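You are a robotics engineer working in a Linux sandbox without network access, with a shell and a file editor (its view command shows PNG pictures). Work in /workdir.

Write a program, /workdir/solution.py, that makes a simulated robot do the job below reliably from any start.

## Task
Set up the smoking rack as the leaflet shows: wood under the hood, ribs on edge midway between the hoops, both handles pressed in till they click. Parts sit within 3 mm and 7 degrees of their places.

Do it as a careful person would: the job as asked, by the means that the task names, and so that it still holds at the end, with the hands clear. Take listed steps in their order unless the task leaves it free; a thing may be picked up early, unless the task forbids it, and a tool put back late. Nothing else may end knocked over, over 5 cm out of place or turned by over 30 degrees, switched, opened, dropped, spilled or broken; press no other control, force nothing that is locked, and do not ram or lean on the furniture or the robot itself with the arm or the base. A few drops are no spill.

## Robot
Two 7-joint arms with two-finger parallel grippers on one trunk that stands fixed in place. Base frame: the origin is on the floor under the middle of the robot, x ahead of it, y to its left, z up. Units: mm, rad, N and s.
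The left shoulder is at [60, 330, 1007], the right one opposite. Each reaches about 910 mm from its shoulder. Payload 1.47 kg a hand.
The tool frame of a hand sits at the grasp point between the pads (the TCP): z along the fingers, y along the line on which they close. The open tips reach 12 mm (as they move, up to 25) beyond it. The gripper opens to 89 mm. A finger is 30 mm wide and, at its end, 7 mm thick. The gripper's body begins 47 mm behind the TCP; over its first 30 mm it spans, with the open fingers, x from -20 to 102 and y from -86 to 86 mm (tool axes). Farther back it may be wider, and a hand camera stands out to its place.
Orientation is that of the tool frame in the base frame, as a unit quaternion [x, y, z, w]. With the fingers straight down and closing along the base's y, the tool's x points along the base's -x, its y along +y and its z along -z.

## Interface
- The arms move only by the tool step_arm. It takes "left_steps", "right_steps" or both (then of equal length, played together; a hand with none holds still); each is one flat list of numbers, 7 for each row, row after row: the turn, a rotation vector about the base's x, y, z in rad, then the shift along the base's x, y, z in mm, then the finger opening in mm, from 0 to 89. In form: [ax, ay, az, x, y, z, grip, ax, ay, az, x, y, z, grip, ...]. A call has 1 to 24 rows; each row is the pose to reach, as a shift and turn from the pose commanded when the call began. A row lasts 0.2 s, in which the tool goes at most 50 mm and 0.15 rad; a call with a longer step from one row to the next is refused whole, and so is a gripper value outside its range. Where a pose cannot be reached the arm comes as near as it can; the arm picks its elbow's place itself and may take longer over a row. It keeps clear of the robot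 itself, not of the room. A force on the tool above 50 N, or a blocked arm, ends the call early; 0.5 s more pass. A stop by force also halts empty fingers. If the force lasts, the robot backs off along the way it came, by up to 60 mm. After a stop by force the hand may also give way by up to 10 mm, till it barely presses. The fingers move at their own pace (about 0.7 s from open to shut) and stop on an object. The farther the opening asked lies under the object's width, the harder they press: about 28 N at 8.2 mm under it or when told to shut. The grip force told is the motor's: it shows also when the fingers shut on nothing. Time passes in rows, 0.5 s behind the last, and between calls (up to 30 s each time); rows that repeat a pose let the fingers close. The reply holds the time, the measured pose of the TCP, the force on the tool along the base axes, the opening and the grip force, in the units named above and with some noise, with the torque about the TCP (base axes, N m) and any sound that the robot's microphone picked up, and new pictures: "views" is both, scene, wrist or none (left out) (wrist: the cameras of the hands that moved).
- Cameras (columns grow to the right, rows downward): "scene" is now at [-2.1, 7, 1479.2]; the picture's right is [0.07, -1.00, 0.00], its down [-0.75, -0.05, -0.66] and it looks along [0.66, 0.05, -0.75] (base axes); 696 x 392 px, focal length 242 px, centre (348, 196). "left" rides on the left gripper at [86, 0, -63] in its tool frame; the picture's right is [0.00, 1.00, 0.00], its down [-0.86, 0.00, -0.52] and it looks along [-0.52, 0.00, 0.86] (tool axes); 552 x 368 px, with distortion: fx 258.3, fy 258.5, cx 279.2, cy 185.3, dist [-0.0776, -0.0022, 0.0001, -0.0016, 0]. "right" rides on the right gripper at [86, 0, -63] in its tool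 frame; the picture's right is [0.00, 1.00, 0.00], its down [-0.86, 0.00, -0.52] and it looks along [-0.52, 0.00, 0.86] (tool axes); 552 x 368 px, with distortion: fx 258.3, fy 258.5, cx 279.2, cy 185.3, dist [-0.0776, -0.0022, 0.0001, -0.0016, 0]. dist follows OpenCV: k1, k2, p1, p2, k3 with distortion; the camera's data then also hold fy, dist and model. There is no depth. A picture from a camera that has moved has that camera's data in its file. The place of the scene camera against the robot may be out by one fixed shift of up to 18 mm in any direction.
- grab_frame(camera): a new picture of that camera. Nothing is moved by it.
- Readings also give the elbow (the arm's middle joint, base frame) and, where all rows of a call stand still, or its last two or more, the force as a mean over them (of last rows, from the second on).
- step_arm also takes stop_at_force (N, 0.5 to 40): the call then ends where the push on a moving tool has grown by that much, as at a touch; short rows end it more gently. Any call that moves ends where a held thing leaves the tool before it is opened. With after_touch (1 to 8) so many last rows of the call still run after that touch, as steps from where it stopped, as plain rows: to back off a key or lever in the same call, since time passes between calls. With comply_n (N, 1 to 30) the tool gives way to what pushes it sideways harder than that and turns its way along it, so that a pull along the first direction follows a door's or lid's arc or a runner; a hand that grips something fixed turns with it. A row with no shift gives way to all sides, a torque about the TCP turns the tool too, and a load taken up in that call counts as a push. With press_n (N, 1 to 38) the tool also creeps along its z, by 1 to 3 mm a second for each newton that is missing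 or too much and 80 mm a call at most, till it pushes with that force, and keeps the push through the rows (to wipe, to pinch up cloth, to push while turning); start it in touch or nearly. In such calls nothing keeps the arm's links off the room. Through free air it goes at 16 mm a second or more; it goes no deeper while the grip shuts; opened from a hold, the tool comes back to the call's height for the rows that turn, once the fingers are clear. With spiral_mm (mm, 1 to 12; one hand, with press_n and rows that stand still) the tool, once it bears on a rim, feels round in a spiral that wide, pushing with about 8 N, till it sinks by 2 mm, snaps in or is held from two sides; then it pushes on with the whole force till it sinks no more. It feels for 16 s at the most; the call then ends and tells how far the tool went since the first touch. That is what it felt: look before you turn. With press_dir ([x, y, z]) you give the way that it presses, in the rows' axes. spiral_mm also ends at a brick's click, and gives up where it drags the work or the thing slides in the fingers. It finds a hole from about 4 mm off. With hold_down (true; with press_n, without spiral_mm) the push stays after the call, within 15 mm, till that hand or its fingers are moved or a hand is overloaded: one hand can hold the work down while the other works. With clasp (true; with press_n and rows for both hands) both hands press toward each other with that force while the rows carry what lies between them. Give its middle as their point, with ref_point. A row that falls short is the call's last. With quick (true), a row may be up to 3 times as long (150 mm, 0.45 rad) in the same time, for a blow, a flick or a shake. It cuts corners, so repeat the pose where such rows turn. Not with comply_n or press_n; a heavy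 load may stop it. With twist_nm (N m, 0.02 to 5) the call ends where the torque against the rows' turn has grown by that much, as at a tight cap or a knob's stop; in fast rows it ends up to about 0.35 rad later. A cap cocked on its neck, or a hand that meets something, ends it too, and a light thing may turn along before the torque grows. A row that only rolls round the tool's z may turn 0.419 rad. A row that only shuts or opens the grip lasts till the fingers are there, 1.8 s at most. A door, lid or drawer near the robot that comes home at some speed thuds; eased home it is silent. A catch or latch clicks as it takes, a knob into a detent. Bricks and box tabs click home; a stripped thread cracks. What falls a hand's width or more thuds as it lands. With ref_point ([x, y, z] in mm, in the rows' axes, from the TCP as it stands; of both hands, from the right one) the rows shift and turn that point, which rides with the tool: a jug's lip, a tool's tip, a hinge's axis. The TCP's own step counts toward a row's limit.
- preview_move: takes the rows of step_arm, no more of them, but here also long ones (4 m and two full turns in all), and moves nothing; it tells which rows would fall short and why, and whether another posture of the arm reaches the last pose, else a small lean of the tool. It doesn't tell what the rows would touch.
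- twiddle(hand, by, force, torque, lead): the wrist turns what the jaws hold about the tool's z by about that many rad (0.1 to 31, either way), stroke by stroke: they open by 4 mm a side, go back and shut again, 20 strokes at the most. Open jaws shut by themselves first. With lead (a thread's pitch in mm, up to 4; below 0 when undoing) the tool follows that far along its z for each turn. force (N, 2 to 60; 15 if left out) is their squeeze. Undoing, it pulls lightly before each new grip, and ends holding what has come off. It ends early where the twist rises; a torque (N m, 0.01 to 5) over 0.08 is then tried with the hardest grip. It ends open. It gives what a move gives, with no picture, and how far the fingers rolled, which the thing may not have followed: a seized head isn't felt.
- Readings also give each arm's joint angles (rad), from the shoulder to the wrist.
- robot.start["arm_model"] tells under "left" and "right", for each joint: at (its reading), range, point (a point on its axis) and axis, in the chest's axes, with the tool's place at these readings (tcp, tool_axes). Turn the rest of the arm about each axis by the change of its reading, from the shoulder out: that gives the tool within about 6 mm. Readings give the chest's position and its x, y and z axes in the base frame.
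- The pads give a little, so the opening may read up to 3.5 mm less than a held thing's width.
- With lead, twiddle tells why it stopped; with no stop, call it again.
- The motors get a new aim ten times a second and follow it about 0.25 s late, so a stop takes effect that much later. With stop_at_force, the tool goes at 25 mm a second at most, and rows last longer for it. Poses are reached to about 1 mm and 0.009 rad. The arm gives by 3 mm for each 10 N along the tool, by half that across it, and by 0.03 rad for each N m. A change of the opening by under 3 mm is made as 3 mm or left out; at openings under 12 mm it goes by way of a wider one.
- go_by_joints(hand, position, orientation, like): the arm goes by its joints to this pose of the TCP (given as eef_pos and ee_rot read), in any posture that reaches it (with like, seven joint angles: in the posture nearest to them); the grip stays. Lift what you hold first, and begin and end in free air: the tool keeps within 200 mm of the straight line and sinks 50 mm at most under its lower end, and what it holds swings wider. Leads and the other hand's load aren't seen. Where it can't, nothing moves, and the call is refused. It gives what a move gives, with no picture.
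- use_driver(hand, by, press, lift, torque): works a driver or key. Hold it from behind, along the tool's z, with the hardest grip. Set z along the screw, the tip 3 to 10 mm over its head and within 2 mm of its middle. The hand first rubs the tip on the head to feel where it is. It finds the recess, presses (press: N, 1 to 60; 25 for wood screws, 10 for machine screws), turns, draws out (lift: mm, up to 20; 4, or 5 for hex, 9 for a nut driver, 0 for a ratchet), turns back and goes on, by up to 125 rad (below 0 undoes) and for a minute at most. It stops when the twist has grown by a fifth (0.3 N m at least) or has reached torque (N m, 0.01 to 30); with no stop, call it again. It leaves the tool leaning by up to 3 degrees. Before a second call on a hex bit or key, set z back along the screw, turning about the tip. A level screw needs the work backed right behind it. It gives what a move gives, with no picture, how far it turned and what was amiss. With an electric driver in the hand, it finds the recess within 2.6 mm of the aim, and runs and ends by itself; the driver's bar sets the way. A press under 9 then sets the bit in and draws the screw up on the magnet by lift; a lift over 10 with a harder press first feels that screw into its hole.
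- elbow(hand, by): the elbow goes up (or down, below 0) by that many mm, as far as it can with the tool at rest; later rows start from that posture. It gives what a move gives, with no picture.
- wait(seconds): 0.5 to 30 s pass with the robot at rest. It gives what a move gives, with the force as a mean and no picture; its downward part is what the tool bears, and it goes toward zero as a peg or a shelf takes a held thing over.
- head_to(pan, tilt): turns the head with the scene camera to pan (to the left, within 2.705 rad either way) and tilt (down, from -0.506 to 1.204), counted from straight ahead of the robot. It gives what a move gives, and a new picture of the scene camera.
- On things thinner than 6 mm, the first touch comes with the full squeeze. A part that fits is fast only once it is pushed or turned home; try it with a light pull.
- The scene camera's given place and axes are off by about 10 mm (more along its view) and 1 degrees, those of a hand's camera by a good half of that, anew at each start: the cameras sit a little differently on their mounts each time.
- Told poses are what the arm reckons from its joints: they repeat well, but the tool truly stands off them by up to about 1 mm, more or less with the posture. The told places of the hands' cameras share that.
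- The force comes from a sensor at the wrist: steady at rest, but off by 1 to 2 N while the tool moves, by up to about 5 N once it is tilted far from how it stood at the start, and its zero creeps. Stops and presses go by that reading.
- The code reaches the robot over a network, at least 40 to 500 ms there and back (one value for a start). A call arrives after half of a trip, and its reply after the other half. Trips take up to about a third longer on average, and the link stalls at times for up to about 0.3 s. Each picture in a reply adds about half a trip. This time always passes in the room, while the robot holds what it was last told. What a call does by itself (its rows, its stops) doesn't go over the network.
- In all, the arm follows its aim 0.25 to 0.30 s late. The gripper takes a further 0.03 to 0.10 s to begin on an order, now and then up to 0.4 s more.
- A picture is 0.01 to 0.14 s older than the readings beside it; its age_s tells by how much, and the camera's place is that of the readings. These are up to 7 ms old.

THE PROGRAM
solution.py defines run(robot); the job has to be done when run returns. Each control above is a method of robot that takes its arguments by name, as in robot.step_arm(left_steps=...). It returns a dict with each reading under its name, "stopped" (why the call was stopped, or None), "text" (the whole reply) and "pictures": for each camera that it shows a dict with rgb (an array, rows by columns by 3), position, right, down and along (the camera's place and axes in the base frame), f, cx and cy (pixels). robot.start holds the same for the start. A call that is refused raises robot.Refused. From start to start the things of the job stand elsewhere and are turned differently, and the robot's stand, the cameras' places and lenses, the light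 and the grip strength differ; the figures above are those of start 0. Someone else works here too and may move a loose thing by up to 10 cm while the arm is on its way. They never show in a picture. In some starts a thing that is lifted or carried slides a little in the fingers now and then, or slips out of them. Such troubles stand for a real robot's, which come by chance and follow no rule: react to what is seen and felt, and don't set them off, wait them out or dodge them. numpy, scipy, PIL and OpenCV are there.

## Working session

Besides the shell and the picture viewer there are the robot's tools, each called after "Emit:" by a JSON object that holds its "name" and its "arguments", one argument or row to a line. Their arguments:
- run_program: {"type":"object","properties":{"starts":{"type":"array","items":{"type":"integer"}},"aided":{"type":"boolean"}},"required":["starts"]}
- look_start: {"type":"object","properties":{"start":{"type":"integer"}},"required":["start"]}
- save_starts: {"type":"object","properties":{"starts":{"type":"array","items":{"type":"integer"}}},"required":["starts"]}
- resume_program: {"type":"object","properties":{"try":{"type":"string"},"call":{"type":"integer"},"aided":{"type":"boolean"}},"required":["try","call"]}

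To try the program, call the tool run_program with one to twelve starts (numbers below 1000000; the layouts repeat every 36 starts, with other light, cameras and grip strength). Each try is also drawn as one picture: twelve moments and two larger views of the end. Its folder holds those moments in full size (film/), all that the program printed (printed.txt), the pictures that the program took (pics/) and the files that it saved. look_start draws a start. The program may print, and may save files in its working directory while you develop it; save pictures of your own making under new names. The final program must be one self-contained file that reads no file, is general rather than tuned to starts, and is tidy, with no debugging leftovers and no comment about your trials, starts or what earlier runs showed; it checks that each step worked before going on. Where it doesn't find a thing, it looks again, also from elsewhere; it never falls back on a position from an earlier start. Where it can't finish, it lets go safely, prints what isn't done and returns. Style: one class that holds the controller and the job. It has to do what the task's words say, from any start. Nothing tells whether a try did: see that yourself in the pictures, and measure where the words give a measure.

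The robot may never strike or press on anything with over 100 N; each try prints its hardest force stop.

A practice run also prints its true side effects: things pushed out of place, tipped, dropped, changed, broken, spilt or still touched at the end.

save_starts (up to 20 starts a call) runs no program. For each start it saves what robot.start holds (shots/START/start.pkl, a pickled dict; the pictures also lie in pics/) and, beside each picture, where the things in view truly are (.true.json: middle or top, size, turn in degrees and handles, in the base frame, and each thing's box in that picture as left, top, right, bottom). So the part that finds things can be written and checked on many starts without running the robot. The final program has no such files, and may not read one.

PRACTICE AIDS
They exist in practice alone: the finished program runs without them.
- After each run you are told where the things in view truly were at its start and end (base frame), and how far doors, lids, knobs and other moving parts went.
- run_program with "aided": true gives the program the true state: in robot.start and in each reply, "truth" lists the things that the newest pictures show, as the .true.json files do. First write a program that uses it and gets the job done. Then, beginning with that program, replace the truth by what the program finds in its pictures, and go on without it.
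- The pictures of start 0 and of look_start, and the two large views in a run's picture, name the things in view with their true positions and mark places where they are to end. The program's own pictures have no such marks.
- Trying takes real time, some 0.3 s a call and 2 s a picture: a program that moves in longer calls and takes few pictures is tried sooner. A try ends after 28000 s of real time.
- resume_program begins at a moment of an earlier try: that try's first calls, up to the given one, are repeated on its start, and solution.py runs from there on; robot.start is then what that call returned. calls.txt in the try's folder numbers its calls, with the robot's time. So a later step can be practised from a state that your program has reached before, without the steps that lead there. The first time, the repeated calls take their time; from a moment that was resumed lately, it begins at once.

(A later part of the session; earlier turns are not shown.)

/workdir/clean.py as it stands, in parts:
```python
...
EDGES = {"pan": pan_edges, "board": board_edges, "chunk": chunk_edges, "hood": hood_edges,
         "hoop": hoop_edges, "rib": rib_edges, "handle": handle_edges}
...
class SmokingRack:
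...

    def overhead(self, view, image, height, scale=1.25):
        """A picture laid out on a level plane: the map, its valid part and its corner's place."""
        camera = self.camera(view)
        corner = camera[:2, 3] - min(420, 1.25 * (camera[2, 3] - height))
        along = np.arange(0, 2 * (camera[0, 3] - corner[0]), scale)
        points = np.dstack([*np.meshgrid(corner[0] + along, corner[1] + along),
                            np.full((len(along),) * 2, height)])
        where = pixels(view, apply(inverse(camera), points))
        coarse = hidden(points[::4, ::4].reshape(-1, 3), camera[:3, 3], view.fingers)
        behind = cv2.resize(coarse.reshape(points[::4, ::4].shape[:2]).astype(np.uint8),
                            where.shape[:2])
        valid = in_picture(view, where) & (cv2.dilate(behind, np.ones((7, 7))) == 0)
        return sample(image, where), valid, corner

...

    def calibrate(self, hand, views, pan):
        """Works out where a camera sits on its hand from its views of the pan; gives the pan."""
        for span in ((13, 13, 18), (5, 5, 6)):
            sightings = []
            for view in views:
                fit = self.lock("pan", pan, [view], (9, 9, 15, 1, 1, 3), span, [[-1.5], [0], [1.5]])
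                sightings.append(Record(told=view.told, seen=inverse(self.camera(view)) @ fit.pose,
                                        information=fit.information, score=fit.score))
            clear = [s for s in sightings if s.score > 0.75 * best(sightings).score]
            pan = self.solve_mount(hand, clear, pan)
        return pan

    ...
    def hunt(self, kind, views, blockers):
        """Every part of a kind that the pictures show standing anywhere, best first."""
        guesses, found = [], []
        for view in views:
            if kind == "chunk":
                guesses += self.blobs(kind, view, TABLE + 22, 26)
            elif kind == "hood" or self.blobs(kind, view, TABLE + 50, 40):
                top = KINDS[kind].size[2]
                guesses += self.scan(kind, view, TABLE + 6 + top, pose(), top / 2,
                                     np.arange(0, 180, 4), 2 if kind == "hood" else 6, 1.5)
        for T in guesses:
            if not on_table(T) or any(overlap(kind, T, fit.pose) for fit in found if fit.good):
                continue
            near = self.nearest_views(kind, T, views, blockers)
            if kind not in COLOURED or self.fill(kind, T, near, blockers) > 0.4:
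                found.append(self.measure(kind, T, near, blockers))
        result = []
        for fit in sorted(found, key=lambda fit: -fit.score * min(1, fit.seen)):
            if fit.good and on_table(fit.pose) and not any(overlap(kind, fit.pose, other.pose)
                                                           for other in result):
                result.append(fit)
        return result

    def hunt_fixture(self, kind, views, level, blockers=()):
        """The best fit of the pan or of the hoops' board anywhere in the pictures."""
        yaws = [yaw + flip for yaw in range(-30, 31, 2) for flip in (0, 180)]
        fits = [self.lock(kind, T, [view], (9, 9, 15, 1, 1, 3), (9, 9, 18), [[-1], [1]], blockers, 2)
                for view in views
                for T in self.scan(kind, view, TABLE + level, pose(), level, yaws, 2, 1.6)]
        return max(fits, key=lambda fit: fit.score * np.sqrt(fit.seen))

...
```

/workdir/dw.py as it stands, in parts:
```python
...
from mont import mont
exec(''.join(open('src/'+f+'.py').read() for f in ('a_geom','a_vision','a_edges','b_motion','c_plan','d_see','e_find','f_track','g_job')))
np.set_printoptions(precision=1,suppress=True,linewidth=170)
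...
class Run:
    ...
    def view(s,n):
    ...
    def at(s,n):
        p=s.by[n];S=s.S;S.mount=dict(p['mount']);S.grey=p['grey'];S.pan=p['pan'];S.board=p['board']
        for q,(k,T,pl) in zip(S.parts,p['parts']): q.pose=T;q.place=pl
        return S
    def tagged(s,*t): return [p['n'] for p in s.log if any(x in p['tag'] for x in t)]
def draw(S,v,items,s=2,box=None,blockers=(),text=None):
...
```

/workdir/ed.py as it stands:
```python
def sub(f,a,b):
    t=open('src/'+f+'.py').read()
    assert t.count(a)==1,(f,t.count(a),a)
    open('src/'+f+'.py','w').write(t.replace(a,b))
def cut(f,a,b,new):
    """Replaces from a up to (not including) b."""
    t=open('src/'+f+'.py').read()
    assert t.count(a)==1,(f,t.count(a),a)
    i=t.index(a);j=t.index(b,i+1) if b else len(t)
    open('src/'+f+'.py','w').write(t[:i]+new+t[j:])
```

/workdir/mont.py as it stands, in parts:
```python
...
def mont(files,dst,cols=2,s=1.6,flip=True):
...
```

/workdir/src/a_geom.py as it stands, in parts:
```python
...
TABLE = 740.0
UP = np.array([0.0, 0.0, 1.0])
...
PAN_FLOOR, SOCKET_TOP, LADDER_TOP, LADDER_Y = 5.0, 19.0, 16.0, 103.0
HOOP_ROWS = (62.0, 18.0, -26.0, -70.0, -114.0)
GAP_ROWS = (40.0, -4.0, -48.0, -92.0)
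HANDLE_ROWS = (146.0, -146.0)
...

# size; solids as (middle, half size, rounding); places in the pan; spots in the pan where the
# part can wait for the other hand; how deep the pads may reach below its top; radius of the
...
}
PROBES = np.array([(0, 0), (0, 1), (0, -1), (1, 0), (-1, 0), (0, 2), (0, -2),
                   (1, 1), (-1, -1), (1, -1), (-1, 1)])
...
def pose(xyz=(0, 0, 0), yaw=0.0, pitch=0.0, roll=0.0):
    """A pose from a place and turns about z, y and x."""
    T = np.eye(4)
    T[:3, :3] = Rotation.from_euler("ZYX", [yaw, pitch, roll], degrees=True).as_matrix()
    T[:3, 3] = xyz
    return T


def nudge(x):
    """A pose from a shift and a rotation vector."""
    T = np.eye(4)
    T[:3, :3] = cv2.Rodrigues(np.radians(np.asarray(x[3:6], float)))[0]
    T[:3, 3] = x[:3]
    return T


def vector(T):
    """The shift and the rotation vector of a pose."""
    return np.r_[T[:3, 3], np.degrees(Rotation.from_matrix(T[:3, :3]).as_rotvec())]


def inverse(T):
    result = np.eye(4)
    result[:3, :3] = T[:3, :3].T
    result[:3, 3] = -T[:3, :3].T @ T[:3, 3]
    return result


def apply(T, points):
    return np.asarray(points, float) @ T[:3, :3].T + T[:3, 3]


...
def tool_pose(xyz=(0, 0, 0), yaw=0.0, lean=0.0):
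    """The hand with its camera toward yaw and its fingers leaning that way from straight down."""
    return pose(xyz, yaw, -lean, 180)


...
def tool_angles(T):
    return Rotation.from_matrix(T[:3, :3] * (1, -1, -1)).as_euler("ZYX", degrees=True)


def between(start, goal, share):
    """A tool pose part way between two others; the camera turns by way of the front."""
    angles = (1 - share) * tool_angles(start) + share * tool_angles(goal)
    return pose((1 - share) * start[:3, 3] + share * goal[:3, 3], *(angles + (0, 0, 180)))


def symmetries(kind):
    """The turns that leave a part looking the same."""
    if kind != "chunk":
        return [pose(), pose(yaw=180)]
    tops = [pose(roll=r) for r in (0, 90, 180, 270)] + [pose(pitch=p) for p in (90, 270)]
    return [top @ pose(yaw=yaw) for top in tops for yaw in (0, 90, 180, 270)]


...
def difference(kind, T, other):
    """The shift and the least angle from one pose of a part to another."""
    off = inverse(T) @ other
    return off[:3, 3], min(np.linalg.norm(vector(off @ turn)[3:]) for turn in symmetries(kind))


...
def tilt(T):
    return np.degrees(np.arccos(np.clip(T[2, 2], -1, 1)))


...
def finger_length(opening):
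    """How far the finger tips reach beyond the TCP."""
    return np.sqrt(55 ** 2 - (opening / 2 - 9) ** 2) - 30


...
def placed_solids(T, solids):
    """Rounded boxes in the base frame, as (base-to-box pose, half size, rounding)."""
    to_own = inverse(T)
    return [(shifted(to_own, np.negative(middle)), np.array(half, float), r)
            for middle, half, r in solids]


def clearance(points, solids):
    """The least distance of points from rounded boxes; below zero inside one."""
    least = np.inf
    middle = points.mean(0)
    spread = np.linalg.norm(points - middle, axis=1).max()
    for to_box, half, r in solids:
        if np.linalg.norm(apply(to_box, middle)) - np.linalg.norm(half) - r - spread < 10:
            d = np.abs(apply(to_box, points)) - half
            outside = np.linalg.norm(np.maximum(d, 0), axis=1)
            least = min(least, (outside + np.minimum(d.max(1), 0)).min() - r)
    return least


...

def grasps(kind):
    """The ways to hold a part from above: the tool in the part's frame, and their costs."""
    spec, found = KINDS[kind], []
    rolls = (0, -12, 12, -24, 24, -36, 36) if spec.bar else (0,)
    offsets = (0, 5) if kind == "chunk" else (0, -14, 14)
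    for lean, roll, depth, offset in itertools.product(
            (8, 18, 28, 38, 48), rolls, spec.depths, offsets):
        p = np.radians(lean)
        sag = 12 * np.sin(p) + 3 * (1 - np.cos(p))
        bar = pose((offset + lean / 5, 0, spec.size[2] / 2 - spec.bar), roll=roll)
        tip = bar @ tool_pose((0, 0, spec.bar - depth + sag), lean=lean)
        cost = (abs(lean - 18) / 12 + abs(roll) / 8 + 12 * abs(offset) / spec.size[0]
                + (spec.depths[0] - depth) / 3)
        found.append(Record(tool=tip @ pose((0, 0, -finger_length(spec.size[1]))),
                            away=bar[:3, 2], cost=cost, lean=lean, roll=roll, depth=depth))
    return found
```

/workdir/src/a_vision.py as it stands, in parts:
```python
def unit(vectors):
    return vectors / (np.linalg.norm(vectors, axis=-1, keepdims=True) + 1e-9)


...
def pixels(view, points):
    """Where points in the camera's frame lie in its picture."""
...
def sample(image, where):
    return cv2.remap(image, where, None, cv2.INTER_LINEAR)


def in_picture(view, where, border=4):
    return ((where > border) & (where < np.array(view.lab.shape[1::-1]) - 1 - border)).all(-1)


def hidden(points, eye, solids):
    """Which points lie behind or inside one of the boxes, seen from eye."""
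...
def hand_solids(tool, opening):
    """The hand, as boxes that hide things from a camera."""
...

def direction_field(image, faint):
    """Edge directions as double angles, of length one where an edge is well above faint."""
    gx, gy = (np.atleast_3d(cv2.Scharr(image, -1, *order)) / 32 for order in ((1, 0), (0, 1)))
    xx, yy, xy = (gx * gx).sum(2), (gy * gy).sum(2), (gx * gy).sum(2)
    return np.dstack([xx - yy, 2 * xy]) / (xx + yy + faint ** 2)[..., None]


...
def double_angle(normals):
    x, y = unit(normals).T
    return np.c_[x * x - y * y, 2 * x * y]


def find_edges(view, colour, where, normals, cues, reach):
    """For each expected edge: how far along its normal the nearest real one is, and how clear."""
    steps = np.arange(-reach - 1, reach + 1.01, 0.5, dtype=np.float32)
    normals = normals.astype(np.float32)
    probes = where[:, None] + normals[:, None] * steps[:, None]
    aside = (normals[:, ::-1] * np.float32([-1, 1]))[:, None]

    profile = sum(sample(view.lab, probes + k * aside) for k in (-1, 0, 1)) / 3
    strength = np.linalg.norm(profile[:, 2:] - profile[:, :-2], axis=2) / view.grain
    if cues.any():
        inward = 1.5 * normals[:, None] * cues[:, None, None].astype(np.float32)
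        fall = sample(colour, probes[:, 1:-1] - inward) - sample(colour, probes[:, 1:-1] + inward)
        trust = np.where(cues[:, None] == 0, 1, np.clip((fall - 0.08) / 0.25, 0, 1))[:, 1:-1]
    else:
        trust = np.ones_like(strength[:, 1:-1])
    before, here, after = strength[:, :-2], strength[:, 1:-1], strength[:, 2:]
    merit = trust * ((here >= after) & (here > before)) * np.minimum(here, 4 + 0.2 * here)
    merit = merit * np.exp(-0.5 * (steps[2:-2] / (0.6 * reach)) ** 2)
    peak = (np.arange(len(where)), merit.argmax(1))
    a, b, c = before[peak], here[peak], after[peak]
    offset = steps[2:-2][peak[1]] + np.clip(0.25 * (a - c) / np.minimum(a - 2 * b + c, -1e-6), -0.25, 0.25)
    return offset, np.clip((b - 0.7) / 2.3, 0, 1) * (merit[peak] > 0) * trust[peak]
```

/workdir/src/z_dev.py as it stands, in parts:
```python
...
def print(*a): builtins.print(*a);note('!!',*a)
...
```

```bash
cd /workdir && ls runs data runs/020_start76 && cat t15.py && python3 rep.py 020 | cut -c1-200 | head -90
```

```text
data:
020_start102
020_start107
020_start76
020_start77
020_start79
020_start80

runs:
004_start0
005_start1
005_start12
005_start6
006_start1
007_start1
008_start1
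009_start1
010_start3
011_start3
012_start36
012_start38
012_start41
012_start42
012_start48
012_start66
013_start73
014_start73
015_start73
016_start73
017_start73
018_start72
018_start74
018_start78
018_start84
019_start36
019_start59
019_start63
019_start78
020_start102
020_start107
020_start76
020_start77
020_start79
020_start80

runs/020_start76:
calls.txt
film
film.png
log.pkl
notes.txt
pics
printed.txt
solution.py
from dw import *
rng=np.random.default_rng(0);res=[];ims=[]
for run in sorted(glob.glob('data/'+sys.argv[1]+'*')):
    R=Run(run[5:])
    for n in R.tagged('side_view'):
        S=R.at(n);v=R.view(n);part=S.parts[v.p['move'][0]];kind=part.kind
        T=v.p['other']@inverse(v.p['move'][1]);v.fingers+=hand_solids(v.p['other'],v.p['oopen'])
        t=near(kind,T,v.truth)
        if t is None or np.linalg.norm((t.pose-T)[:3,3])>30: continue
        seen=S.lock('pan',S.pan,[v],(2,2,1,.03,.03,.3),(3,3,0),blockers=S.part_solids()+placed_solids(T,KINDS[kind].solids),tries=1)
        v.told=S.pan@inverse(seen.pose)@v.told
        low=T[2,3]-KINDS[kind].size[2]/2<752
        for slid in (0,1):
            P=T@inverse(pose((rng.uniform(-6,6),0,-rng.uniform(3,12)),0,rng.uniform(-5,5))) if slid else T
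            kept=S.fit(kind,P,[v],(.7,.05,.7,.05,.5,.05),S.solids(),(2,1.5))
            free=S.lock(kind,P,[v],(4,.05,6,.05,3,.05),(10,0,15),[(0,p) for p in range(-8,9,4)],S.solids(),6)
            e=lambda f:np.r_[apply(inverse(pose(t.pose[:3,3],heading(T))),f.pose[:3,3])[[0,2]],vector(inverse(T)@f.pose)[4]]
            res.append((kind=='hoop',low,slid,kept.score,free.score,*e(kept),*e(free)))
            if np.abs(e(free)*(1,.6,.6)).max()>3 or (not slid and free.score>kept.score+.08):
                print(run[9:],n,kind,'low'*bool(low),slid,'kept %.2f'%kept.score,e(kept),'free %.2f'%free.score,e(free),'seen %.2f'%free.seen)
                if not slid: ims.append(draw(S,v,[(kind,free.pose)],3,110,S.solids())[::-1,::-1])
a=np.array(res,float);np.set_printoptions(precision=2)
for h,l,s in itertools.product((1,0),(0,1),(0,1)):
    b=a[(a[:,0]==h)&(a[:,1]==l)&(a[:,2]==s)]
    if len(b): print(h,l,s,len(b),'gain',np.percentile(b[:,4]-b[:,3],(0,10,50,90,100)),'free',b[:,8:].mean(0),b[:,8:].std(0),'kept',b[:,5:8].mean(0),b[:,5:8].std(0))
if ims: mont(ims[:12],'v/a.png',4,1,False)
== 020_start102 END t 1651.1 calls 889 pics 219
   claim[4] rib 30s ['[0.7 0.6 0.5] y0 t0/0', '[0.4 0.2 0.1] y0 t0/0', '[0.4 0.2 0.4] y1 t0/0', '[-24.7 0. -0.2] y1 t0/0']
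   [51] SURPRISE bring.inspect.look rib [ 764. -440. 779.] tilt 0 by 25 target None
   inhand[76] chunk [-1.9 1. -4.4 -0.1 16.8 0. ] err [-1.1 -1.4 -5.8] y0 t10/7 nominal [-0.1 0. -1.2] y0 t7/7
   locate[86] check chunk 0.76 1.6 0.98 [-0.5 0.3 -0.7] y1 t23/25 [-1.8 2. 3.8]
   !! chunk: it isn't in its place; looking again
   inhand[218] chunk [-0.6 0.2 -4.4 -0. -2. 0.2] err [-1.3 0.5 -6.1] y-0 t2/90 nominal [-0.7 0.3 -1.7] y-0 t0/90
   locate[329] check hoop 0.34 1.7 1.00 [-0.3 -1.3 0.2] y1 t2/4 [-0.6 -0.4 -0.4] BAD
   !! hoop: it isn't in its place; looking again
   claim[335] hoop 0s ['[1.3 0.7 0.1] y-1 t2/4']
   locate[339] bring hoop 0.42 1.7 1.00 [-0.9 -1.4 -0. ] y1 t2/4
   still[346] hoop 0.63 [-0.4 3.3 0.1 -0.6 0. 0.1]
   still[348] hoop 0.56 [-0.3 3.4 0.1 -0.2 -0. -1. ]
   inhand[405] hoop [ 0. -1. -7.7 1.3 -0.6 -0.1] err [-0.9 -0.2 -9.4] y-1 t1/2 nominal [-0.8 0.8 -1.6] y-1 t0/2
   locate[463] check hoop 0.37 1.7 1.00 [-0.8 -2.3 1.5] y1 t2/3
   locate[509] check hoop 0.51 1.8 1.00 [-1.6 -0.8 3.6] y-0 t2/2
   [569] shift pick None stopped in row 6 (left hand): the held thing left the tool; the commanded pose is now the measured one
   !! hoop: it slipped out; looking again
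   claim[575] hoop 0s ['[-0.2 -3.3 4.7] y-1 t1/5']
   locate[580] bring hoop 0.32 1.7 1.00 [ 0. -2.1 0.3] y-0 t6/5 BAD
   claim[580] hoop 0s [None]
   !! hoop: it has been moved; looking again
   claim[589] hoop 0s ['[ 0.2 -2.7 0.5] y-1 t5/5']
   locate[594] bring hoop 0.39 1.6 1.00 [-0.2 -1. -3.2] y-0 t5/5
   locate[634] bring rib 0.35 2.0 0.46 [-25.1 0. 0.4] y0 t0/0
   inhand[652] rib [-1.3 -0.5 -1.4 0.1 1.8 0.1] err [-26.4 0.2 -0.2] y-0 t2/0 nominal [-25.1 0.7 1.1] y-0 t0/0
   [661] SURPRISE check.inspect.look rib [758. -57. 774.] tilt 0 by 25 target rib
   locate[661] check rib 0.42 1.7 0.57 [-25.2 0.2 0. ] y-0 t0/0 [ 0.1 0.1 -0.2]
   [812] move travel None stopped in row 2 (right hand): the held thing left the tool; the commanded pose is now the measured one
   !! handle: the arm was stopped on its way; looking again
   claim[818] handle 0s [None]
== 020_start107 END t 636.5 calls 357 pics 101
   [281] move travel None stopped in row 3 (right hand): the held thing left the tool; the commanded pose is now the measured one
   !! hoop: the arm was stopped on its way; looking again
   claim[286] hoop 0s [None]
   claim[290] hoop 0s [None]
   claim[302] hoop 0s [None]
   claim[313] hoop 0s [None]
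   claim[324] hoop 0s [None]
   claim[335] hoop 0s [None]
   claim[346] hoop 0s [None]
   !! Stopped, as a hoop isn't to be found. Not done: handles, hoops, ribs.
== 020_start76 END t 1092.7 calls 617 pics 140
   claim[4] hoop 0s ['[-2.2 -0.6 -0.1] y-0 t0/0', '[-2. -0.2 -0.1] y-0 t1/0', '[-1.6 -1.5 3.7] y-1 t0/0', '[-2.1 -1.4 2. ] y-1 t6/0', '[-0.1 -0.8 1.5] y0 t1/0']
   survey [-1.8 0. 0. ] y-0 t0/0 [array([ 0.8, 1.4, -0.3, 0.2, -0.3, 0.1]), array([ 1.7, -4. , 0.1, 0.1, -0.5, -0.8])]
   still[61] chunk 0.28 [-0.3 -0.9 -0.1 0. 0. -0.3] ALARM
   !! chunk: it isn't where it was seen; looking again
   still[76] chunk 0.30 [-0.6 -0.4 -0. 0. 0. -0. ] ALARM
   !! chunk: it isn't where it was seen; looking again
   still[121] chunk 0.27 [-0.6 -0.5 -0.1 0. 0. -0.6] ALARM
   !! chunk: it isn't where it was seen; looking again
   still[134] chunk 0.33 [-1.3 -0.2 -0.1 0. 0. -0.7]
   still[138] chunk 0.37 [-1.4 -0.1 -0.1 0. 0.1 -0.2]
   inhand[144] chunk [-3. 0.4 -0.9 -0. -0.7 -0. ] err [-3.4 -0.2 -2.4] y-0 t1/0 nominal [-0.4 -0.6 -1.6] y-0 t0/0
   inhand[176] chunk [-1.5 0.5 -3.5 -0.1 -3. -0. ] err [ 1.6 -0.2 -5.1] y-0 t3/90 nominal [ 0.1 0.3 -1.6] y-0 t0/90
   inhand[300] hoop [-0.4 -0.1 -7. -0.6 2.4 0.1] err [-1.9 0.1 -7.5] y-0 t4/1 nominal [-1.4 0.1 -0.5] y-0 t2/1
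   inhand[336] hoop [-2.5 -0.3 -4.7 -1.3 1.6 -0.2] err [-2.2 -1.2 0.2] y0 t2/3 nominal [ 0.3 -0.8 4.9] y1 t0/3
   inhand[344] hoop [ -1.8 -0.4 -13.5 -0.1 2. 0.5] err [-1.2 0.9 -9. ] y0 t2/0 nominal [0.1 0.8 4.6] y-0 t3/0
   locate[357] bring hoop 0.47 1.7 1.00 [-2.7 -0.4 -0.1] y-1 t2/0
   inhand[436] hoop [-1. -0.1 0.4 -0.7 1. -0. ] err [-2.7 0.2 -0.6] y-0 t1/0 nominal [-1.7 0.3 -1. ] y-0 t2/0
   locate[579] check rib 0.58 1.6 0.71 [-0. 0.3 -0.1] y0 t0/0 [2.4 0.5 0. ]
   !! rib: it isn't in its place; looking again
   !! Stopped, as no hand can get at a rib. Not done: handles, ribs.
== 020_start77 END t 789.5 calls 489 pics 131
   locate[76] check chunk 0.82 1.2 0.97 [ 0.1 0.3 -1. ] y-1 t0/0 [ 1.9 -0.1 -1.3]
   inhand[336] hoop [-4.8 -1.2 -3.2 0.1 2.2 1.1] err [-3.9 -0.3 -6.3] y1 t1/1 nominal [ 0.7 0.8 -2.9] y-0 t3/1
   locate[391] bring hoop 0.57 1.6 1.00 [-0.9 0.2 -2.7] y-0 t1/0
   [414] move travel None stopped in row 4 (left hand): the held thing left the tool; the commanded pose is now the measured one
   !! hoop: the arm was stopped on its way; looking again
   claim[419] hoop 0s [None]
   claim[423] hoop 0s [None]
   claim[434] hoop 0s [None]
   claim[445] hoop 0s [None]
   claim[456] hoop 0s [None]
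   claim[467] hoop 0s [None]
   claim[478] hoop 0s [None]
   !! Stopped, as a hoop isn't to be found. Not done: handles, hoops, ribs.
== 020_start79 END t 1020.3 calls 664 pics 149
   survey [-0.7 -1.7 0.4] y-1 t0/0 [array([-0.5, -4.5, 2.7, 0.6, 0.1, 0.1]), array([-2.9, -6.3, -6.1, 0. , 0.1, -0.3])]
   still[58] chunk 0.32 [ 0.2 0.3 -0.1 0. 0. 0.3]
   still[60] chunk 0.34 [-0. 0.4 -0.1 0. 0.1 -0.2]
   locate[80] bring chunk 0.81 2.0 0.96 [-2.6 -0.7 -0.6] y1 t19/21
   [151] SURPRISE bring.pick.pick chunk [ 547. -357. 754.] tilt 0 by 66 target chunk
   still[151] chunk 0.02 [ 0.4 -0. -0. 0. 0. 0. ] ALARM
   !! chunk: it isn't where it was seen; looking again
   locate[156] bring chunk 0.01 2.0 0.02 - far BAD
   claim[156] chunk 0s ['[ 0.9 -0.6 -0.4] y-0 t0/0']
   inhand[172] chunk [-2. -0.7 -5.5 0.1 0.3 -0. ] err [ 0.4 -1.4 -6.8] y1 t0/0 nominal [-0.3 0.7 -1.3] y1 t0/0
   !! chunk: it isn't in its place; looking again
   still[238] hood 0.50 [13.4 -0. -0.1 -0. 0.1 -0.1] ALARM
```

View /workdir/start0/pics/000_scene.png

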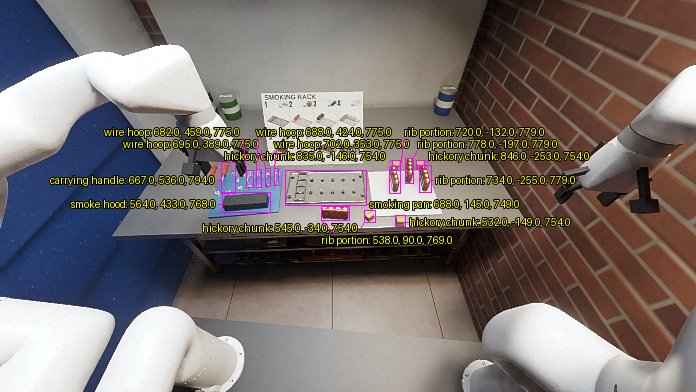

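```bash
cd /workdir && cat mont.py && cat > t16.py <<'E'
from dw import *
ims=[]
R=Run('020_start102')
ns=R.tagged('side_view')
for n in (ns[0],ns[1],ns[-1]): ims.append(draw(R.at(n),R.view(n),[(None,None)],1,text=str(n)))
ns=R.tagged('in_hand')
for n in (76,652,818): ims.append(draw(R.at(n),R.view(n),[(None,None)],1,text=str(n)))
mont(ims,'v/a.png',3,1,False)
E
python3 t16.py; python3 rep.py 020_start79 020_start80 | cut -c1-200
```

```text
import sys,cv2,numpy as np
def mont(files,dst,cols=2,s=1.6,flip=True):
    ims=[]
    for f in files:
        im=cv2.imread(f) if isinstance(f,str) else f.copy()
        if flip: im=im[::-1,::-1].copy()
        im=cv2.resize(im,None,fx=s,fy=s,interpolation=cv2.INTER_CUBIC)
        if isinstance(f,str): cv2.putText(im,f.split('/')[-1][:-4],(5,18),0,.6,(0,255,255),2)
        ims.append(im)
    h=max(i.shape[0] for i in ims);w=max(i.shape[1] for i in ims)
    ims=[cv2.copyMakeBorder(i,0,h-i.shape[0],0,w-i.shape[1],0) for i in ims]
    while len(ims)%cols: ims.append(np.zeros_like(ims[0]))
    cv2.imwrite(dst,np.vstack([np.hstack(ims[i:i+cols]) for i in range(0,len(ims),cols)]))
if __name__=='__main__':
    a=sys.argv;mont(a[4:],a[1],int(a[2]),float(a[3]))
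== 020_start79 END t 1020.3 calls 664 pics 149
   survey [-0.7 -1.7 0.4] y-1 t0/0 [array([-0.5, -4.5, 2.7, 0.6, 0.1, 0.1]), array([-2.9, -6.3, -6.1, 0. , 0.1, -0.3])]
   still[58] chunk 0.32 [ 0.2 0.3 -0.1 0. 0. 0.3]
   still[60] chunk 0.34 [-0. 0.4 -0.1 0. 0.1 -0.2]
   locate[80] bring chunk 0.81 2.0 0.96 [-2.6 -0.7 -0.6] y1 t19/21
   [151] SURPRISE bring.pick.pick chunk [ 547. -357. 754.] tilt 0 by 66 target chunk
   still[151] chunk 0.02 [ 0.4 -0. -0. 0. 0. 0. ] ALARM
   !! chunk: it isn't where it was seen; looking again
   locate[156] bring chunk 0.01 2.0 0.02 - far BAD
   claim[156] chunk 0s ['[ 0.9 -0.6 -0.4] y-0 t0/0']
   inhand[172] chunk [-2. -0.7 -5.5 0.1 0.3 -0. ] err [ 0.4 -1.4 -6.8] y1 t0/0 nominal [-0.3 0.7 -1.3] y1 t0/0
   !! chunk: it isn't in its place; looking again
   still[238] hood 0.50 [13.4 -0. -0.1 -0. 0.1 -0.1] ALARM
   !! hood: it isn't where it was seen; looking again
   still[263] hood 0.50 [13.2 0.2 -0.3 0. 0.2 -0.1] ALARM
   !! hood: it isn't where it was seen; looking again
   inhand[329] hoop [ -5.6 0. -12.5 1.2 2.5 0. ] err [ -6.5 -0.9 -13.5] y0 t3/1 nominal [-0.8 -0.9 -1.1] y0 t0/1
   inhand[341] hoop [-2.4 -0. -7.3 1. 2.7 -0.1] err [ -0.8 0.2 -11. ] y-0 t2/4 nominal [ 1.1 0.3 -3.6] y-0 t4/4
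   locate[348] check hoop 0.46 1.6 1.00 [-0.5 -1.5 -3.2] y0 t3/4 [ 0.2 1.3 -3. ]
   refit[439] check pan 0.67 1.3 [-0. -0.3 -0.3 -0. ] [-0.4 -2.4 -0.1] y-1 t0/0
   locate[657] check rib 0.62 1.7 0.72 [ 0.5 -0.4 0.6] y-0 t0/0 [2.8 0.2 0.3]
   !! rib: it isn't in its place; looking again
   !! Stopped, as no hand can get at a rib. Not done: handles, ribs.
== 020_start80 END t 1044.0 calls 605 pics 138
   [67] shift pick None stopped in row 5 (left hand): the force on the tool passed its limit at 50 N (the readings are from after the stop); the commanded pose is now the measured one
   inhand[71] chunk [ 1.1 0. -15.5 -0. -6.2 0.1] err [-0.4 0.5 -1. ] y-1 t6/0 nominal [-0.3 -0.6 14.6] y-1 t0/0
   still[163] chunk 0.28 [-0.8 -0.4 -0. -0. 0. 0.2] ALARM
   !! chunk: it isn't where it was seen; looking again
   still[176] chunk 0.36 [-0.2 -0.9 -0.1 -0. 0.1 -3.6] ALARM
   !! chunk: it isn't where it was seen; looking again
   locate[297] check hoop 0.52 1.8 1.00 [-0.5 -0.9 2.5] y0 t3/2 [ 0.2 -1.2 2.1]
   inhand[555] rib [-2.4 -0.1 -2.9 -0.1 2.6 -0. ] err [-3.3 0.3 -4. ] y0 t3/0 nominal [-0.9 0.5 -1.2] y0 t0/0
   locate[563] check rib 0.61 1.6 0.74 [ 0. 0.7 -0. ] y-0 t0/0 [5. 1.1 0. ]
   !! rib: it isn't in its place; looking again
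   locate[598] check rib 0.63 1.7 0.73 [ 0.9 -0.2 0.4] y-0 t0/0 [2.3 0.1 0.4]
   !! rib: it isn't in its place; looking again
   !! Stopped, as no hand can get at a rib. Not done: handles, ribs.
```

View /workdir/v/a.png

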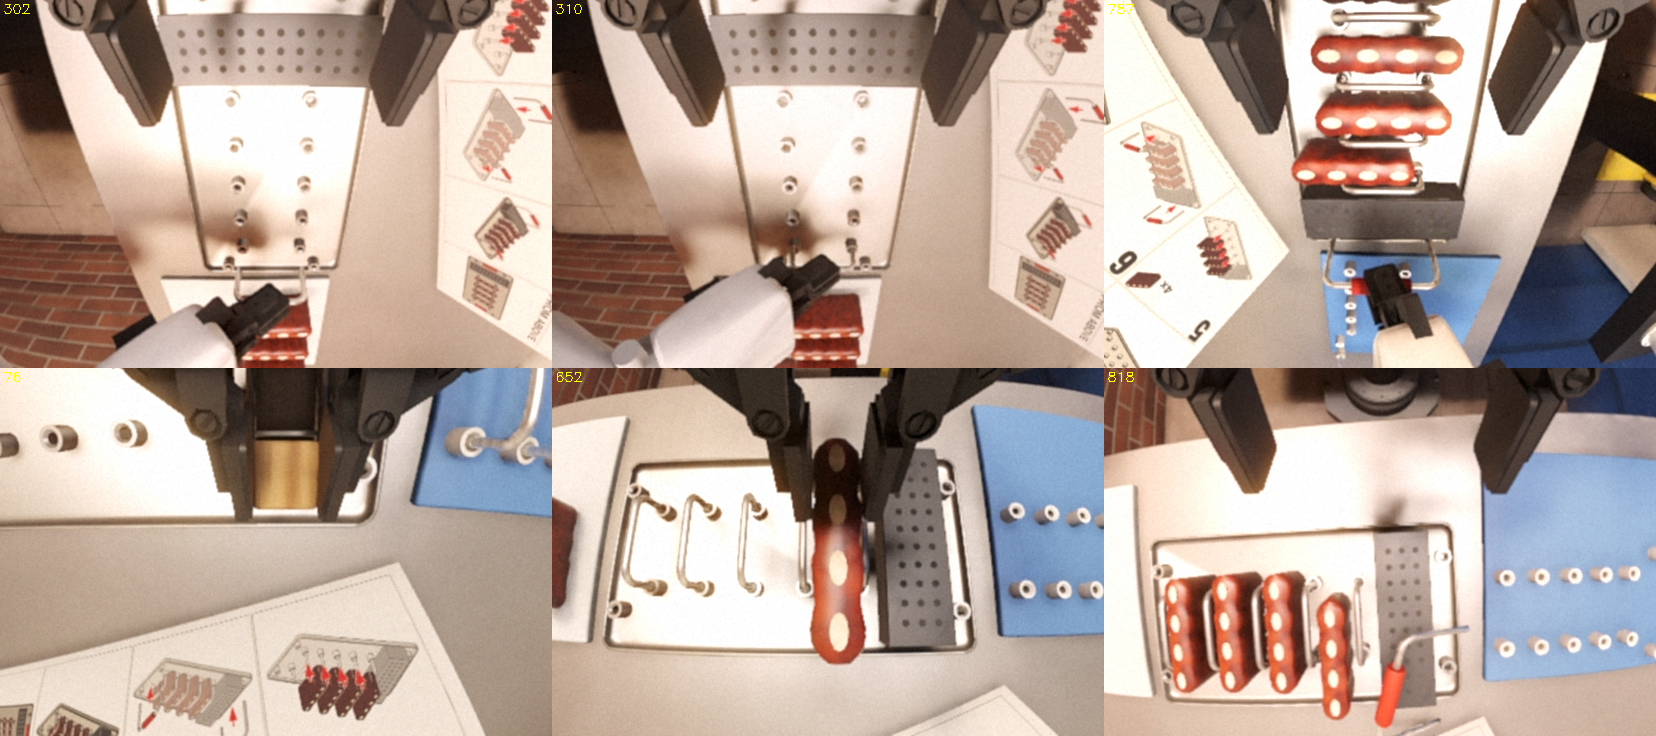

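```bash
cd /workdir && rm -rf src_v2 && cp -r src src_v2 && cat > e5.py <<'E'
from ed import *
cut('a_geom','# size; solids as','PROBES =','''# size; solids as (middle, half size, rounding); beams by which it can be taken however it lies,
# as (middle, axis, radius if round, cost); places in the pan; spots in the pan where it can wait
# for the other hand; how deep the pads may reach below its top; radius of the round bar that it
# is held by, if any; how high it hovers over its place; its play there; the push that overcomes
# a binding fit; how far above its seat it may seem to stand.
KINDS = {
    "chunk": Record(size=(29, 29, 29), solids=[((0, 0, 0), (14.5, 14.5, 14.5), 0)], beams=[],
                    places=[(x, LADDER_Y) for x in (55.5, 18.5, -18.5, -55.5)],
                    waits=[(0, y) for y in GAP_ROWS], depths=(15, 12), bar=0,
                    hover=32, play=2.0, push=0, proud=2.8),
    "hood": Record(size=(159, 49, 37), solids=[((0, 0, 0), (79.5, 24.5, 18.5), 0)],
                   beams=[((x, 0, 0), 0, 0, 0) for x in (-60, -42, 42, 60)],
                   places=[(0, LADDER_Y)], waits=[(0, y) for y in HOOP_ROWS[1:4]],
                   depths=(21, 16), bar=0, hover=48, play=1.2, push=0, proud=3.5),
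    "hoop": Record(size=(76, 6, 50),
                   solids=[((-35, 0, 0), (0, 0, 22), 3), ((35, 0, 0), (0, 0, 22), 3),
                           ((0, 0, 22), (35, 0, 0), 3)],
                   beams=[((x, 0, z), 2, 3, 0) for x in (-35, 35) for z in (-12, -2)]
                   + [((x, 0, 22), 0, 3, 3) for x in (-10, 0, 10)],
                   places=[(0, y) for y in HOOP_ROWS], waits=[(0, y) for y in HOOP_ROWS],
                   depths=(19, 15, 11), bar=3, hover=36, play=1.8, push=16, proud=4),
    "rib": Record(size=(100, 24, 58), solids=[((0, 0, 0), (46, 8, 25), 4)],
                  beams=[((x, 0, 0), axis, 0, 0) for x in (-32, 32) for axis in (0, 2)]
                  + [((x, 0, 0), 0, 0, 3) for x in (-15, 15)],
                  places=[(0, y) for y in GAP_ROWS], waits=[(0, y) for y in GAP_ROWS],
                  depths=(12, 7), bar=0, hover=65, play=1.0, push=0, proud=3),
    "handle": Record(size=(117, 16, 88),
                     solids=[((-55, 0, -2), (0, 0, 38), 3.5), ((55, 0, -2), (0, 0, 38), 3.5),
                             ((0, 0, 36), (55, 0, 0), 3.5), ((0, 0, 36), (26, 0, 0), 8)],
                     beams=[((x, 0, z), 2, 3, 0) for x in (-55, 55) for z in (-24, -8, 8)]
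                     + [((x, 0, 36), 0, 8, 1) for x in (-10, 10)],
                     places=[(0, y) for y in HANDLE_ROWS], waits=[(0, y) for y in HANDLE_ROWS],
                     depths=(24,), bar=8, hover=36, play=1.8, push=10, proud=6),
}
RIB_FREEBOARD = 7.0
MEETING = (600.0, 0.0, TABLE + 215)
''')
cut('a_geom','def between(','def symmetries','''def angle(T, other):
    return np.linalg.norm(vector(inverse(T) @ other)[3:])


def between(start, goal, share):
    """A tool pose part way between two others; in a wide turn the camera goes by the front."""
    if angle(start, goal) < 60:
        return start @ nudge(share * vector(inverse(start) @ goal))
    angles = (1 - share) * tool_angles(start) + share * tool_angles(goal)
    return pose((1 - share) * start[:3, 3] + share * goal[:3, 3], *(angles + (0, 0, 180)))


''')
sub('a_geom','''    off = inverse(T) @ other
    return off[:3, 3], min(np.linalg.norm(vector(off @ turn)[3:]) for turn in symmetries(kind))''','''    return apply(inverse(T), other[:3, 3]), min(angle(T, other @ turn) for turn in symmetries(kind))''')
sub('a_geom','- r - spread < 10:','- r - spread < 25:')
sub('a_geom','def clearance(','''def skeleton(kind, T):
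    """Points throughout the cores of a part's solids, and the height of its lowest spot."""
    grid = np.array(list(itertools.product(np.linspace(-1, 1, 7), repeat=3)))
    cores = [(apply(T, np.unique(middle + grid * half, axis=0)), r)
             for middle, half, r in KINDS[kind].solids]
    return np.vstack([core for core, _ in cores]), min(core[:, 2].min() - r for core, r in cores)


def clearance(''')
cut('a_geom','def grasps(',None,'''def grasp_on(beam, width, top, lean, depth, cost):
    """A grasp across a beam: a pose in the part's frame with x along it and z toward the hand.

    The part's surface lies top above the beam's middle; the finger tips reach depth below that.
    """
    sag = 12 * np.sin(np.radians(abs(lean))) + 3 * (1 - np.cos(np.radians(lean)))
    tip = beam @ tool_pose((lean / 5, 0, top - depth + sag), lean=lean)
    return Record(tool=tip @ pose((0, 0, -finger_length(width))), beam=beam, away=beam[:3, 2],
                  width=width, depth=depth, cost=cost)


def grasps(kind):
    """The ways to hold an upright part from above, by which it can be put in its place."""
    spec, found = KINDS[kind], []
    rolls = (0, -12, 12, -24, 24, -36, 36) if spec.bar else (0,)
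    offsets = (0, 5) if kind == "chunk" else (0, -14, 14)
    for lean, roll, depth, offset in itertools.product(
            (8, 18, 28, 38, 48), rolls, spec.depths, offsets):
        cost = (abs(lean - 18) / 12 + abs(roll) / 8 + 12 * abs(offset) / spec.size[0]
                + (spec.depths[0] - depth) / 3 + 15 * (depth < 10))
        beam = pose((offset, 0, spec.size[2] / 2 - spec.bar), roll=roll)
        found.append(grasp_on(beam, spec.size[1], spec.bar, lean, depth, cost))
    return found


def odd_grasps(kind, toward):
    """The ways to hold a part by any of its beams, from about this direction in its frame."""
    size, found = KINDS[kind].size, []
    for (middle, axis, radius, cost), sign in itertools.product(KINDS[kind].beams, (1, -1)):
        x = sign * np.eye(3)[axis]
        z = toward - x * (toward @ x)
        if np.linalg.norm(z) < 0.5:
            continue
        z = unit(z if radius else z * np.eye(3)[np.abs(z).argmax()])
        beam = pose(middle)
        beam[:3, :3] = np.c_[x, np.cross(z, x), z]
        width = 2 * radius or np.abs(beam[:3, 1]) @ size
        top = radius or np.abs(z) @ size / 2 - z @ middle
        if width < 70 and top < 35:
            found += [grasp_on(beam @ pose(roll=roll), width, top, lean, min(top, 12) + bite,
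                               cost + abs(lean) / 15 + abs(roll) / 8 + 12 / bite)
                      for roll in ((0, -12, 12, -24, 24) if radius else (0,))
                      for lean in (-20, 0, 10, 20, 30, 42) for bite in (14, 9, 5, 2.2)]
    return found


def tumbles(kind):
    """Poses in which a fallen part may lie: on the table, against things or on top of them."""
    for pitch, roll in itertools.product(range(-40, 41, 20), np.arange(0, 181, 22.5)):
        slanted = pose(pitch=pitch, roll=roll)
        height = TABLE + 6 - skeleton(kind, slanted)[1]
        for lift in (0, 25, 50) if abs(pitch) < 30 and abs(roll - 90) < 30 else (0,):
            for yaw in range(0, 360, 6):
                yield pose((0, 0, height + lift), yaw) @ slanted
''')
sub('a_vision','def direction_field(','''def arm_solids(tool, opening):
    """The hand with its camera and wrist, as the other hand meets it."""
    return hand_solids(tool, opening) + placed_solids(
        tool, [((68, 0, -72), (35, 22, 18), 0), ((-42, 0, -95), (14, 29, 22), 0),
               ((0, 0, -250), (15, 15, 60), 40)])


def direction_field(''')
sub('a_vision','def find_edges(','''def correlate(field, cells, normals):
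    """How well edges at these offsets, with these normals, agree with a field at each spot."""
    cells = np.round(cells).astype(int)
    low = np.minimum(cells.min(0), 0)
    kernel = np.zeros((*(np.maximum(cells.max(0), 0) - low + 1)[::-1], 2), np.float32)
    np.add.at(kernel, tuple((cells - low).T[::-1]), double_angle(normals))
    return sum(cv2.filter2D(field[..., i], -1, kernel[..., i], anchor=(-low).tolist(),
                            borderType=cv2.BORDER_CONSTANT) for i in (0, 1))


def find_edges(''')
cut('d_see','    def overhead(','    def calibrate(','''    def overhead(self, view, image, height, scale, reach=420.0, blockers=()):
        """A picture laid out on a level plane: the map, its open part and its corner's place."""
        camera = self.camera(view)
        corner = camera[:2, 3] - min(reach, 1.25 * (camera[2, 3] - height))
        along = np.arange(0, 2 * (camera[0, 3] - corner[0]), scale)
        points = np.dstack([*np.meshgrid(corner[0] + along, corner[1] + along),
                            np.full((len(along),) * 2, height)])
        where = pixels(view, apply(inverse(camera), points))
        coarse = points[::2, ::2]
        behind = hidden(coarse.reshape(-1, 3), camera[:3, 3], view.fingers + list(blockers))
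        behind = cv2.resize(behind.reshape(coarse.shape[:2]).astype(np.uint8), where.shape[:2])
        valid = in_picture(view, where) & (cv2.dilate(behind, np.ones((3, 3))) == 0)
        return sample(image, where), valid, corner

    def edge_map(self, view, height, scale, blur, **options):
        """The edge directions of a picture on a level plane, and the place of the map's corner."""
        image, valid, corner = self.overhead(view, view.lab, height, scale, **options)
        field = direction_field(image, 1.5 * view.grain) * valid[..., None]
        return cv2.GaussianBlur(field, (0, 0), blur), corner

    def scan(self, kind, view, height, level, yaws, count, scale=1.5):
        """The likeliest poses of an upright thing anywhere in a picture.

        Its edges at that level above its origin are sought on the plane at that height.
        """
        field, corner = self.edge_map(view, height, scale, 0.9)
        rows = EDGES[kind](2000 * UP)
        rows = rows[np.abs(rows[:, 2] - level) < 7]
        top, top_yaw = np.full(field.shape[:2], -np.inf), np.zeros(field.shape[:2])
        for yaw in yaws:
            turn = pose(yaw=yaw)[:2, :2].T
            score = correlate(field, rows[:, :2] @ turn / scale, rows[:, 3:5] @ turn)
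            top_yaw[score > top] = yaw
            top = np.maximum(top, score)
        peaks = np.argwhere(top == cv2.dilate(top, np.ones((13, 13))))
        peaks = sorted(peaks, key=lambda peak: -top[tuple(peak)])[:count]
        return [pose((*(corner + scale * peak[::-1]), height - level), top_yaw[tuple(peak)])
                for peak in peaks]

    def scan_fallen(self, kind, view, blockers, count=300, scale=2.0):
        """The likeliest poses of a part that lies anyhow beneath a camera."""
        eye = self.camera(view)[:3, 3]
        field, corner = self.edge_map(view, TABLE, scale, 1.1, reach=210, blockers=blockers)
        found = []
        for T in tumbles(kind):
            rows = EDGES[kind](apply(inverse(T), eye * UP))
            points = apply(T, rows[:, :3])
            cells = points[:, :2] * (eye[2] - TABLE) / (eye[2] - points[:, 2:]) / scale
            _, score, _, peak = cv2.minMaxLoc(correlate(field, cells, rows[:, 3:6] @ T[:2, :3].T))
            ray = np.r_[corner + scale * np.array(peak), TABLE] - eye
            T[:3, 3] = eye + ray * (T[2, 3] - eye[2]) / ray[2]
            found.append((score / len(rows), T))
        return [T for _, T in sorted(found, key=lambda item: -item[0])[:count]]

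''')
sub('e_find','''self.scan(kind, view, TABLE + 6 + top, pose(), top / 2,
                                     np.arange(0, 180, 4), 2 if kind == "hood" else 6, 1.5)''','''self.scan(kind, view, TABLE + 6 + top, top / 2, range(0, 180, 4),
                                     2 if kind == "hood" else 6)''')
sub('e_find','self.scan(kind, view, TABLE + level, pose(), level, yaws, 2, 1.6)','self.scan(kind, view, TABLE + level, level, yaws, 2)')
E
python3 e5.py && cat > t17.py <<'E'
from dw import *
for run,n0,kind in (('020_start102',818,'handle'),('020_start107',286,'hoop'),('020_start77',419,'hoop')):
    R=Run(run);ns=[n for n in R.by if n>=n0][:2];S=R.at(n0);views=[R.view(n) for n in ns]
    t=max((t for v in views for t in v.truth if t.kind==kind),key=lambda t:t.tilt)
    print(run,ns,t.pose[:3,3],t.tilt,[S.camera(v)[:3,3] for v in views])
    thin=[s for s in S.solids() if s[2] and s[1].min()<5]
    for v in views:
        t0=time.time();c=S.scan_fallen(kind,v,thin)
        d=np.array([np.linalg.norm((T-t.pose)[:2,3]) for T in c]);print('  %.1fs'%(time.time()-t0),np.where(d<10)[0][:10],(d<10).sum(),[(T[:3,3],round(tilt(T))) for T in c[:3]])
E
python3 t17.py
```

```text
020_start102 [818, 820] [792.  20. 775.] 58 [array([ 667.4,  -23. , 1008.3]), array([ 667.3,  117.2, 1008.4])]
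  13.7s [] 0 [(array([532.1, -31.2, 789.5]), 0), (array([533.7, -31.2, 789.5]), 0), (array([535.3,  -3.4, 789.5]), 0)]
  13.3s [168] 1 [(array([533.6, 104.2, 789.5]), 0), (array([533.6, 105.8, 789.5]), 0), (array([545.1,  93.1, 805.9]), 20)]
020_start107 [286, 288] [743. 105. 753.] 90 [array([ 658.8,   24.9, 1006.4]), array([ 659.9,  162.9, 1006.5])]
  10.6s [40 41 42 43 44 45 46 51 52 53] 53 [(array([709.4, -10.5, 781.6]), 160), (array([709.4, -10.5, 781.6]), 160), (array([707.7, -10.5, 781.6]), 160)]
  10.3s [128 129 134 137 138 145 146 147 154 155] 39 [(array([711.1,   7.4, 771. ]), 0), (array([711.1,   7.4, 771. ]), 0), (array([711.1,   7.4, 771. ]), 180)]
020_start77 [419, 421] [717.  23. 748.] 90 [array([ 622.8,  -43.2, 1012.8]), array([ 622.5,   95.4, 1011.9])]
  10.4s [283 287] 2 [(array([580.4, 112.7, 781.6]), 160), (array([580.4, 112.7, 781.6]), 160), (array([595.7, 114.4, 781.6]), 160)]
  10.5s [] 0 [(array([498.4,  40.4, 771. ]), 0), (array([498.4,  40.4, 771. ]), 0), (array([503.9,  44.5, 781.6]), 20)]
```

```bash
cd /workdir && python3 - <<'E'
from ed import *
sub('a_vision',"    np.add.at(kernel, tuple((cells - low).T[::-1]), double_angle(normals))\n","    kernel[tuple((cells - low).T[::-1])] = double_angle(normals)\n")
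sub('d_see',"found.append((score / len(rows), T))","found.append((score, T))")
E
cat >> t17.py <<'E'
        f,corner=S.edge_map(v,TABLE,2.0,1.1,reach=210,blockers=thin)
        hsv=np.dstack([(np.degrees(np.arctan2(f[...,1],f[...,0]))/2)%180,np.full(f.shape[:2],255),255*np.clip(np.linalg.norm(f,axis=2),0,1)]).astype(np.uint8)
        ims+=[draw(S,v,[(kind,c[0])],1),cv2.resize(cv2.cvtColor(hsv,cv2.COLOR_HSV2BGR).swapaxes(0,1),(368,368))]
mont([np.hstack(ims[i:i+2]) for i in range(0,12,2)],'v/a.png',2,1,False)
E
sed -i '1a ims=[]' t17.py; python3 t17.py
```

```text
020_start102 [818, 820] [792.  20. 775.] 58 [array([ 667.4,  -23. , 1008.3]), array([ 667.3,  117.2, 1008.4])]
  13.0s [] 0 [(array([557.9,   4.7, 812.4]), 140), (array([557.9,   4.7, 812.4]), 140), (array([ 731.9, -159.5,  754. ]), 90)]
  12.9s [127 259 285] 3 [(array([553.4, 118.7, 812.4]), 140), (array([553.4, 118.7, 812.4]), 140), (array([724.3,  47.1, 812.4]), 140)]
020_start107 [286, 288] [743. 105. 753.] 90 [array([ 658.8,   24.9, 1006.4]), array([ 659.9,  162.9, 1006.5])]
  10.4s [ 0  1  2  5  8  9 10 11 12 13] 72 [(array([743.8, 106. , 749. ]), 90), (array([741. , 101.5, 757.4]), 112), (array([745.8, 106. , 749. ]), 90)]
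  10.4s [20 21 22 23 28 29 30 31 36 37] 70 [(array([709. ,  17.2, 788.4]), 140), (array([709. ,  17.2, 788.4]), 140), (array([709. ,  17.2, 788.4]), 140)]
020_start77 [419, 421] [717.  23. 748.] 90 [array([ 622.8,  -43.2, 1012.8]), array([ 622.5,   95.4, 1011.9])]
  10.5s [ 97 105 115 118 132 137 149 151 168 176] 26 [(array([583.3, 108.1, 788.4]), 140), (array([583.3, 108.1, 788.4]), 140), (array([596.4, 109.8, 788.4]), 140)]
  10.8s [234 272 288] 3 [(array([505.7,  74. , 788.4]), 140), (array([505.7,  74. , 788.4]), 140), (array([507.4,  51. , 788.4]), 40)]
```

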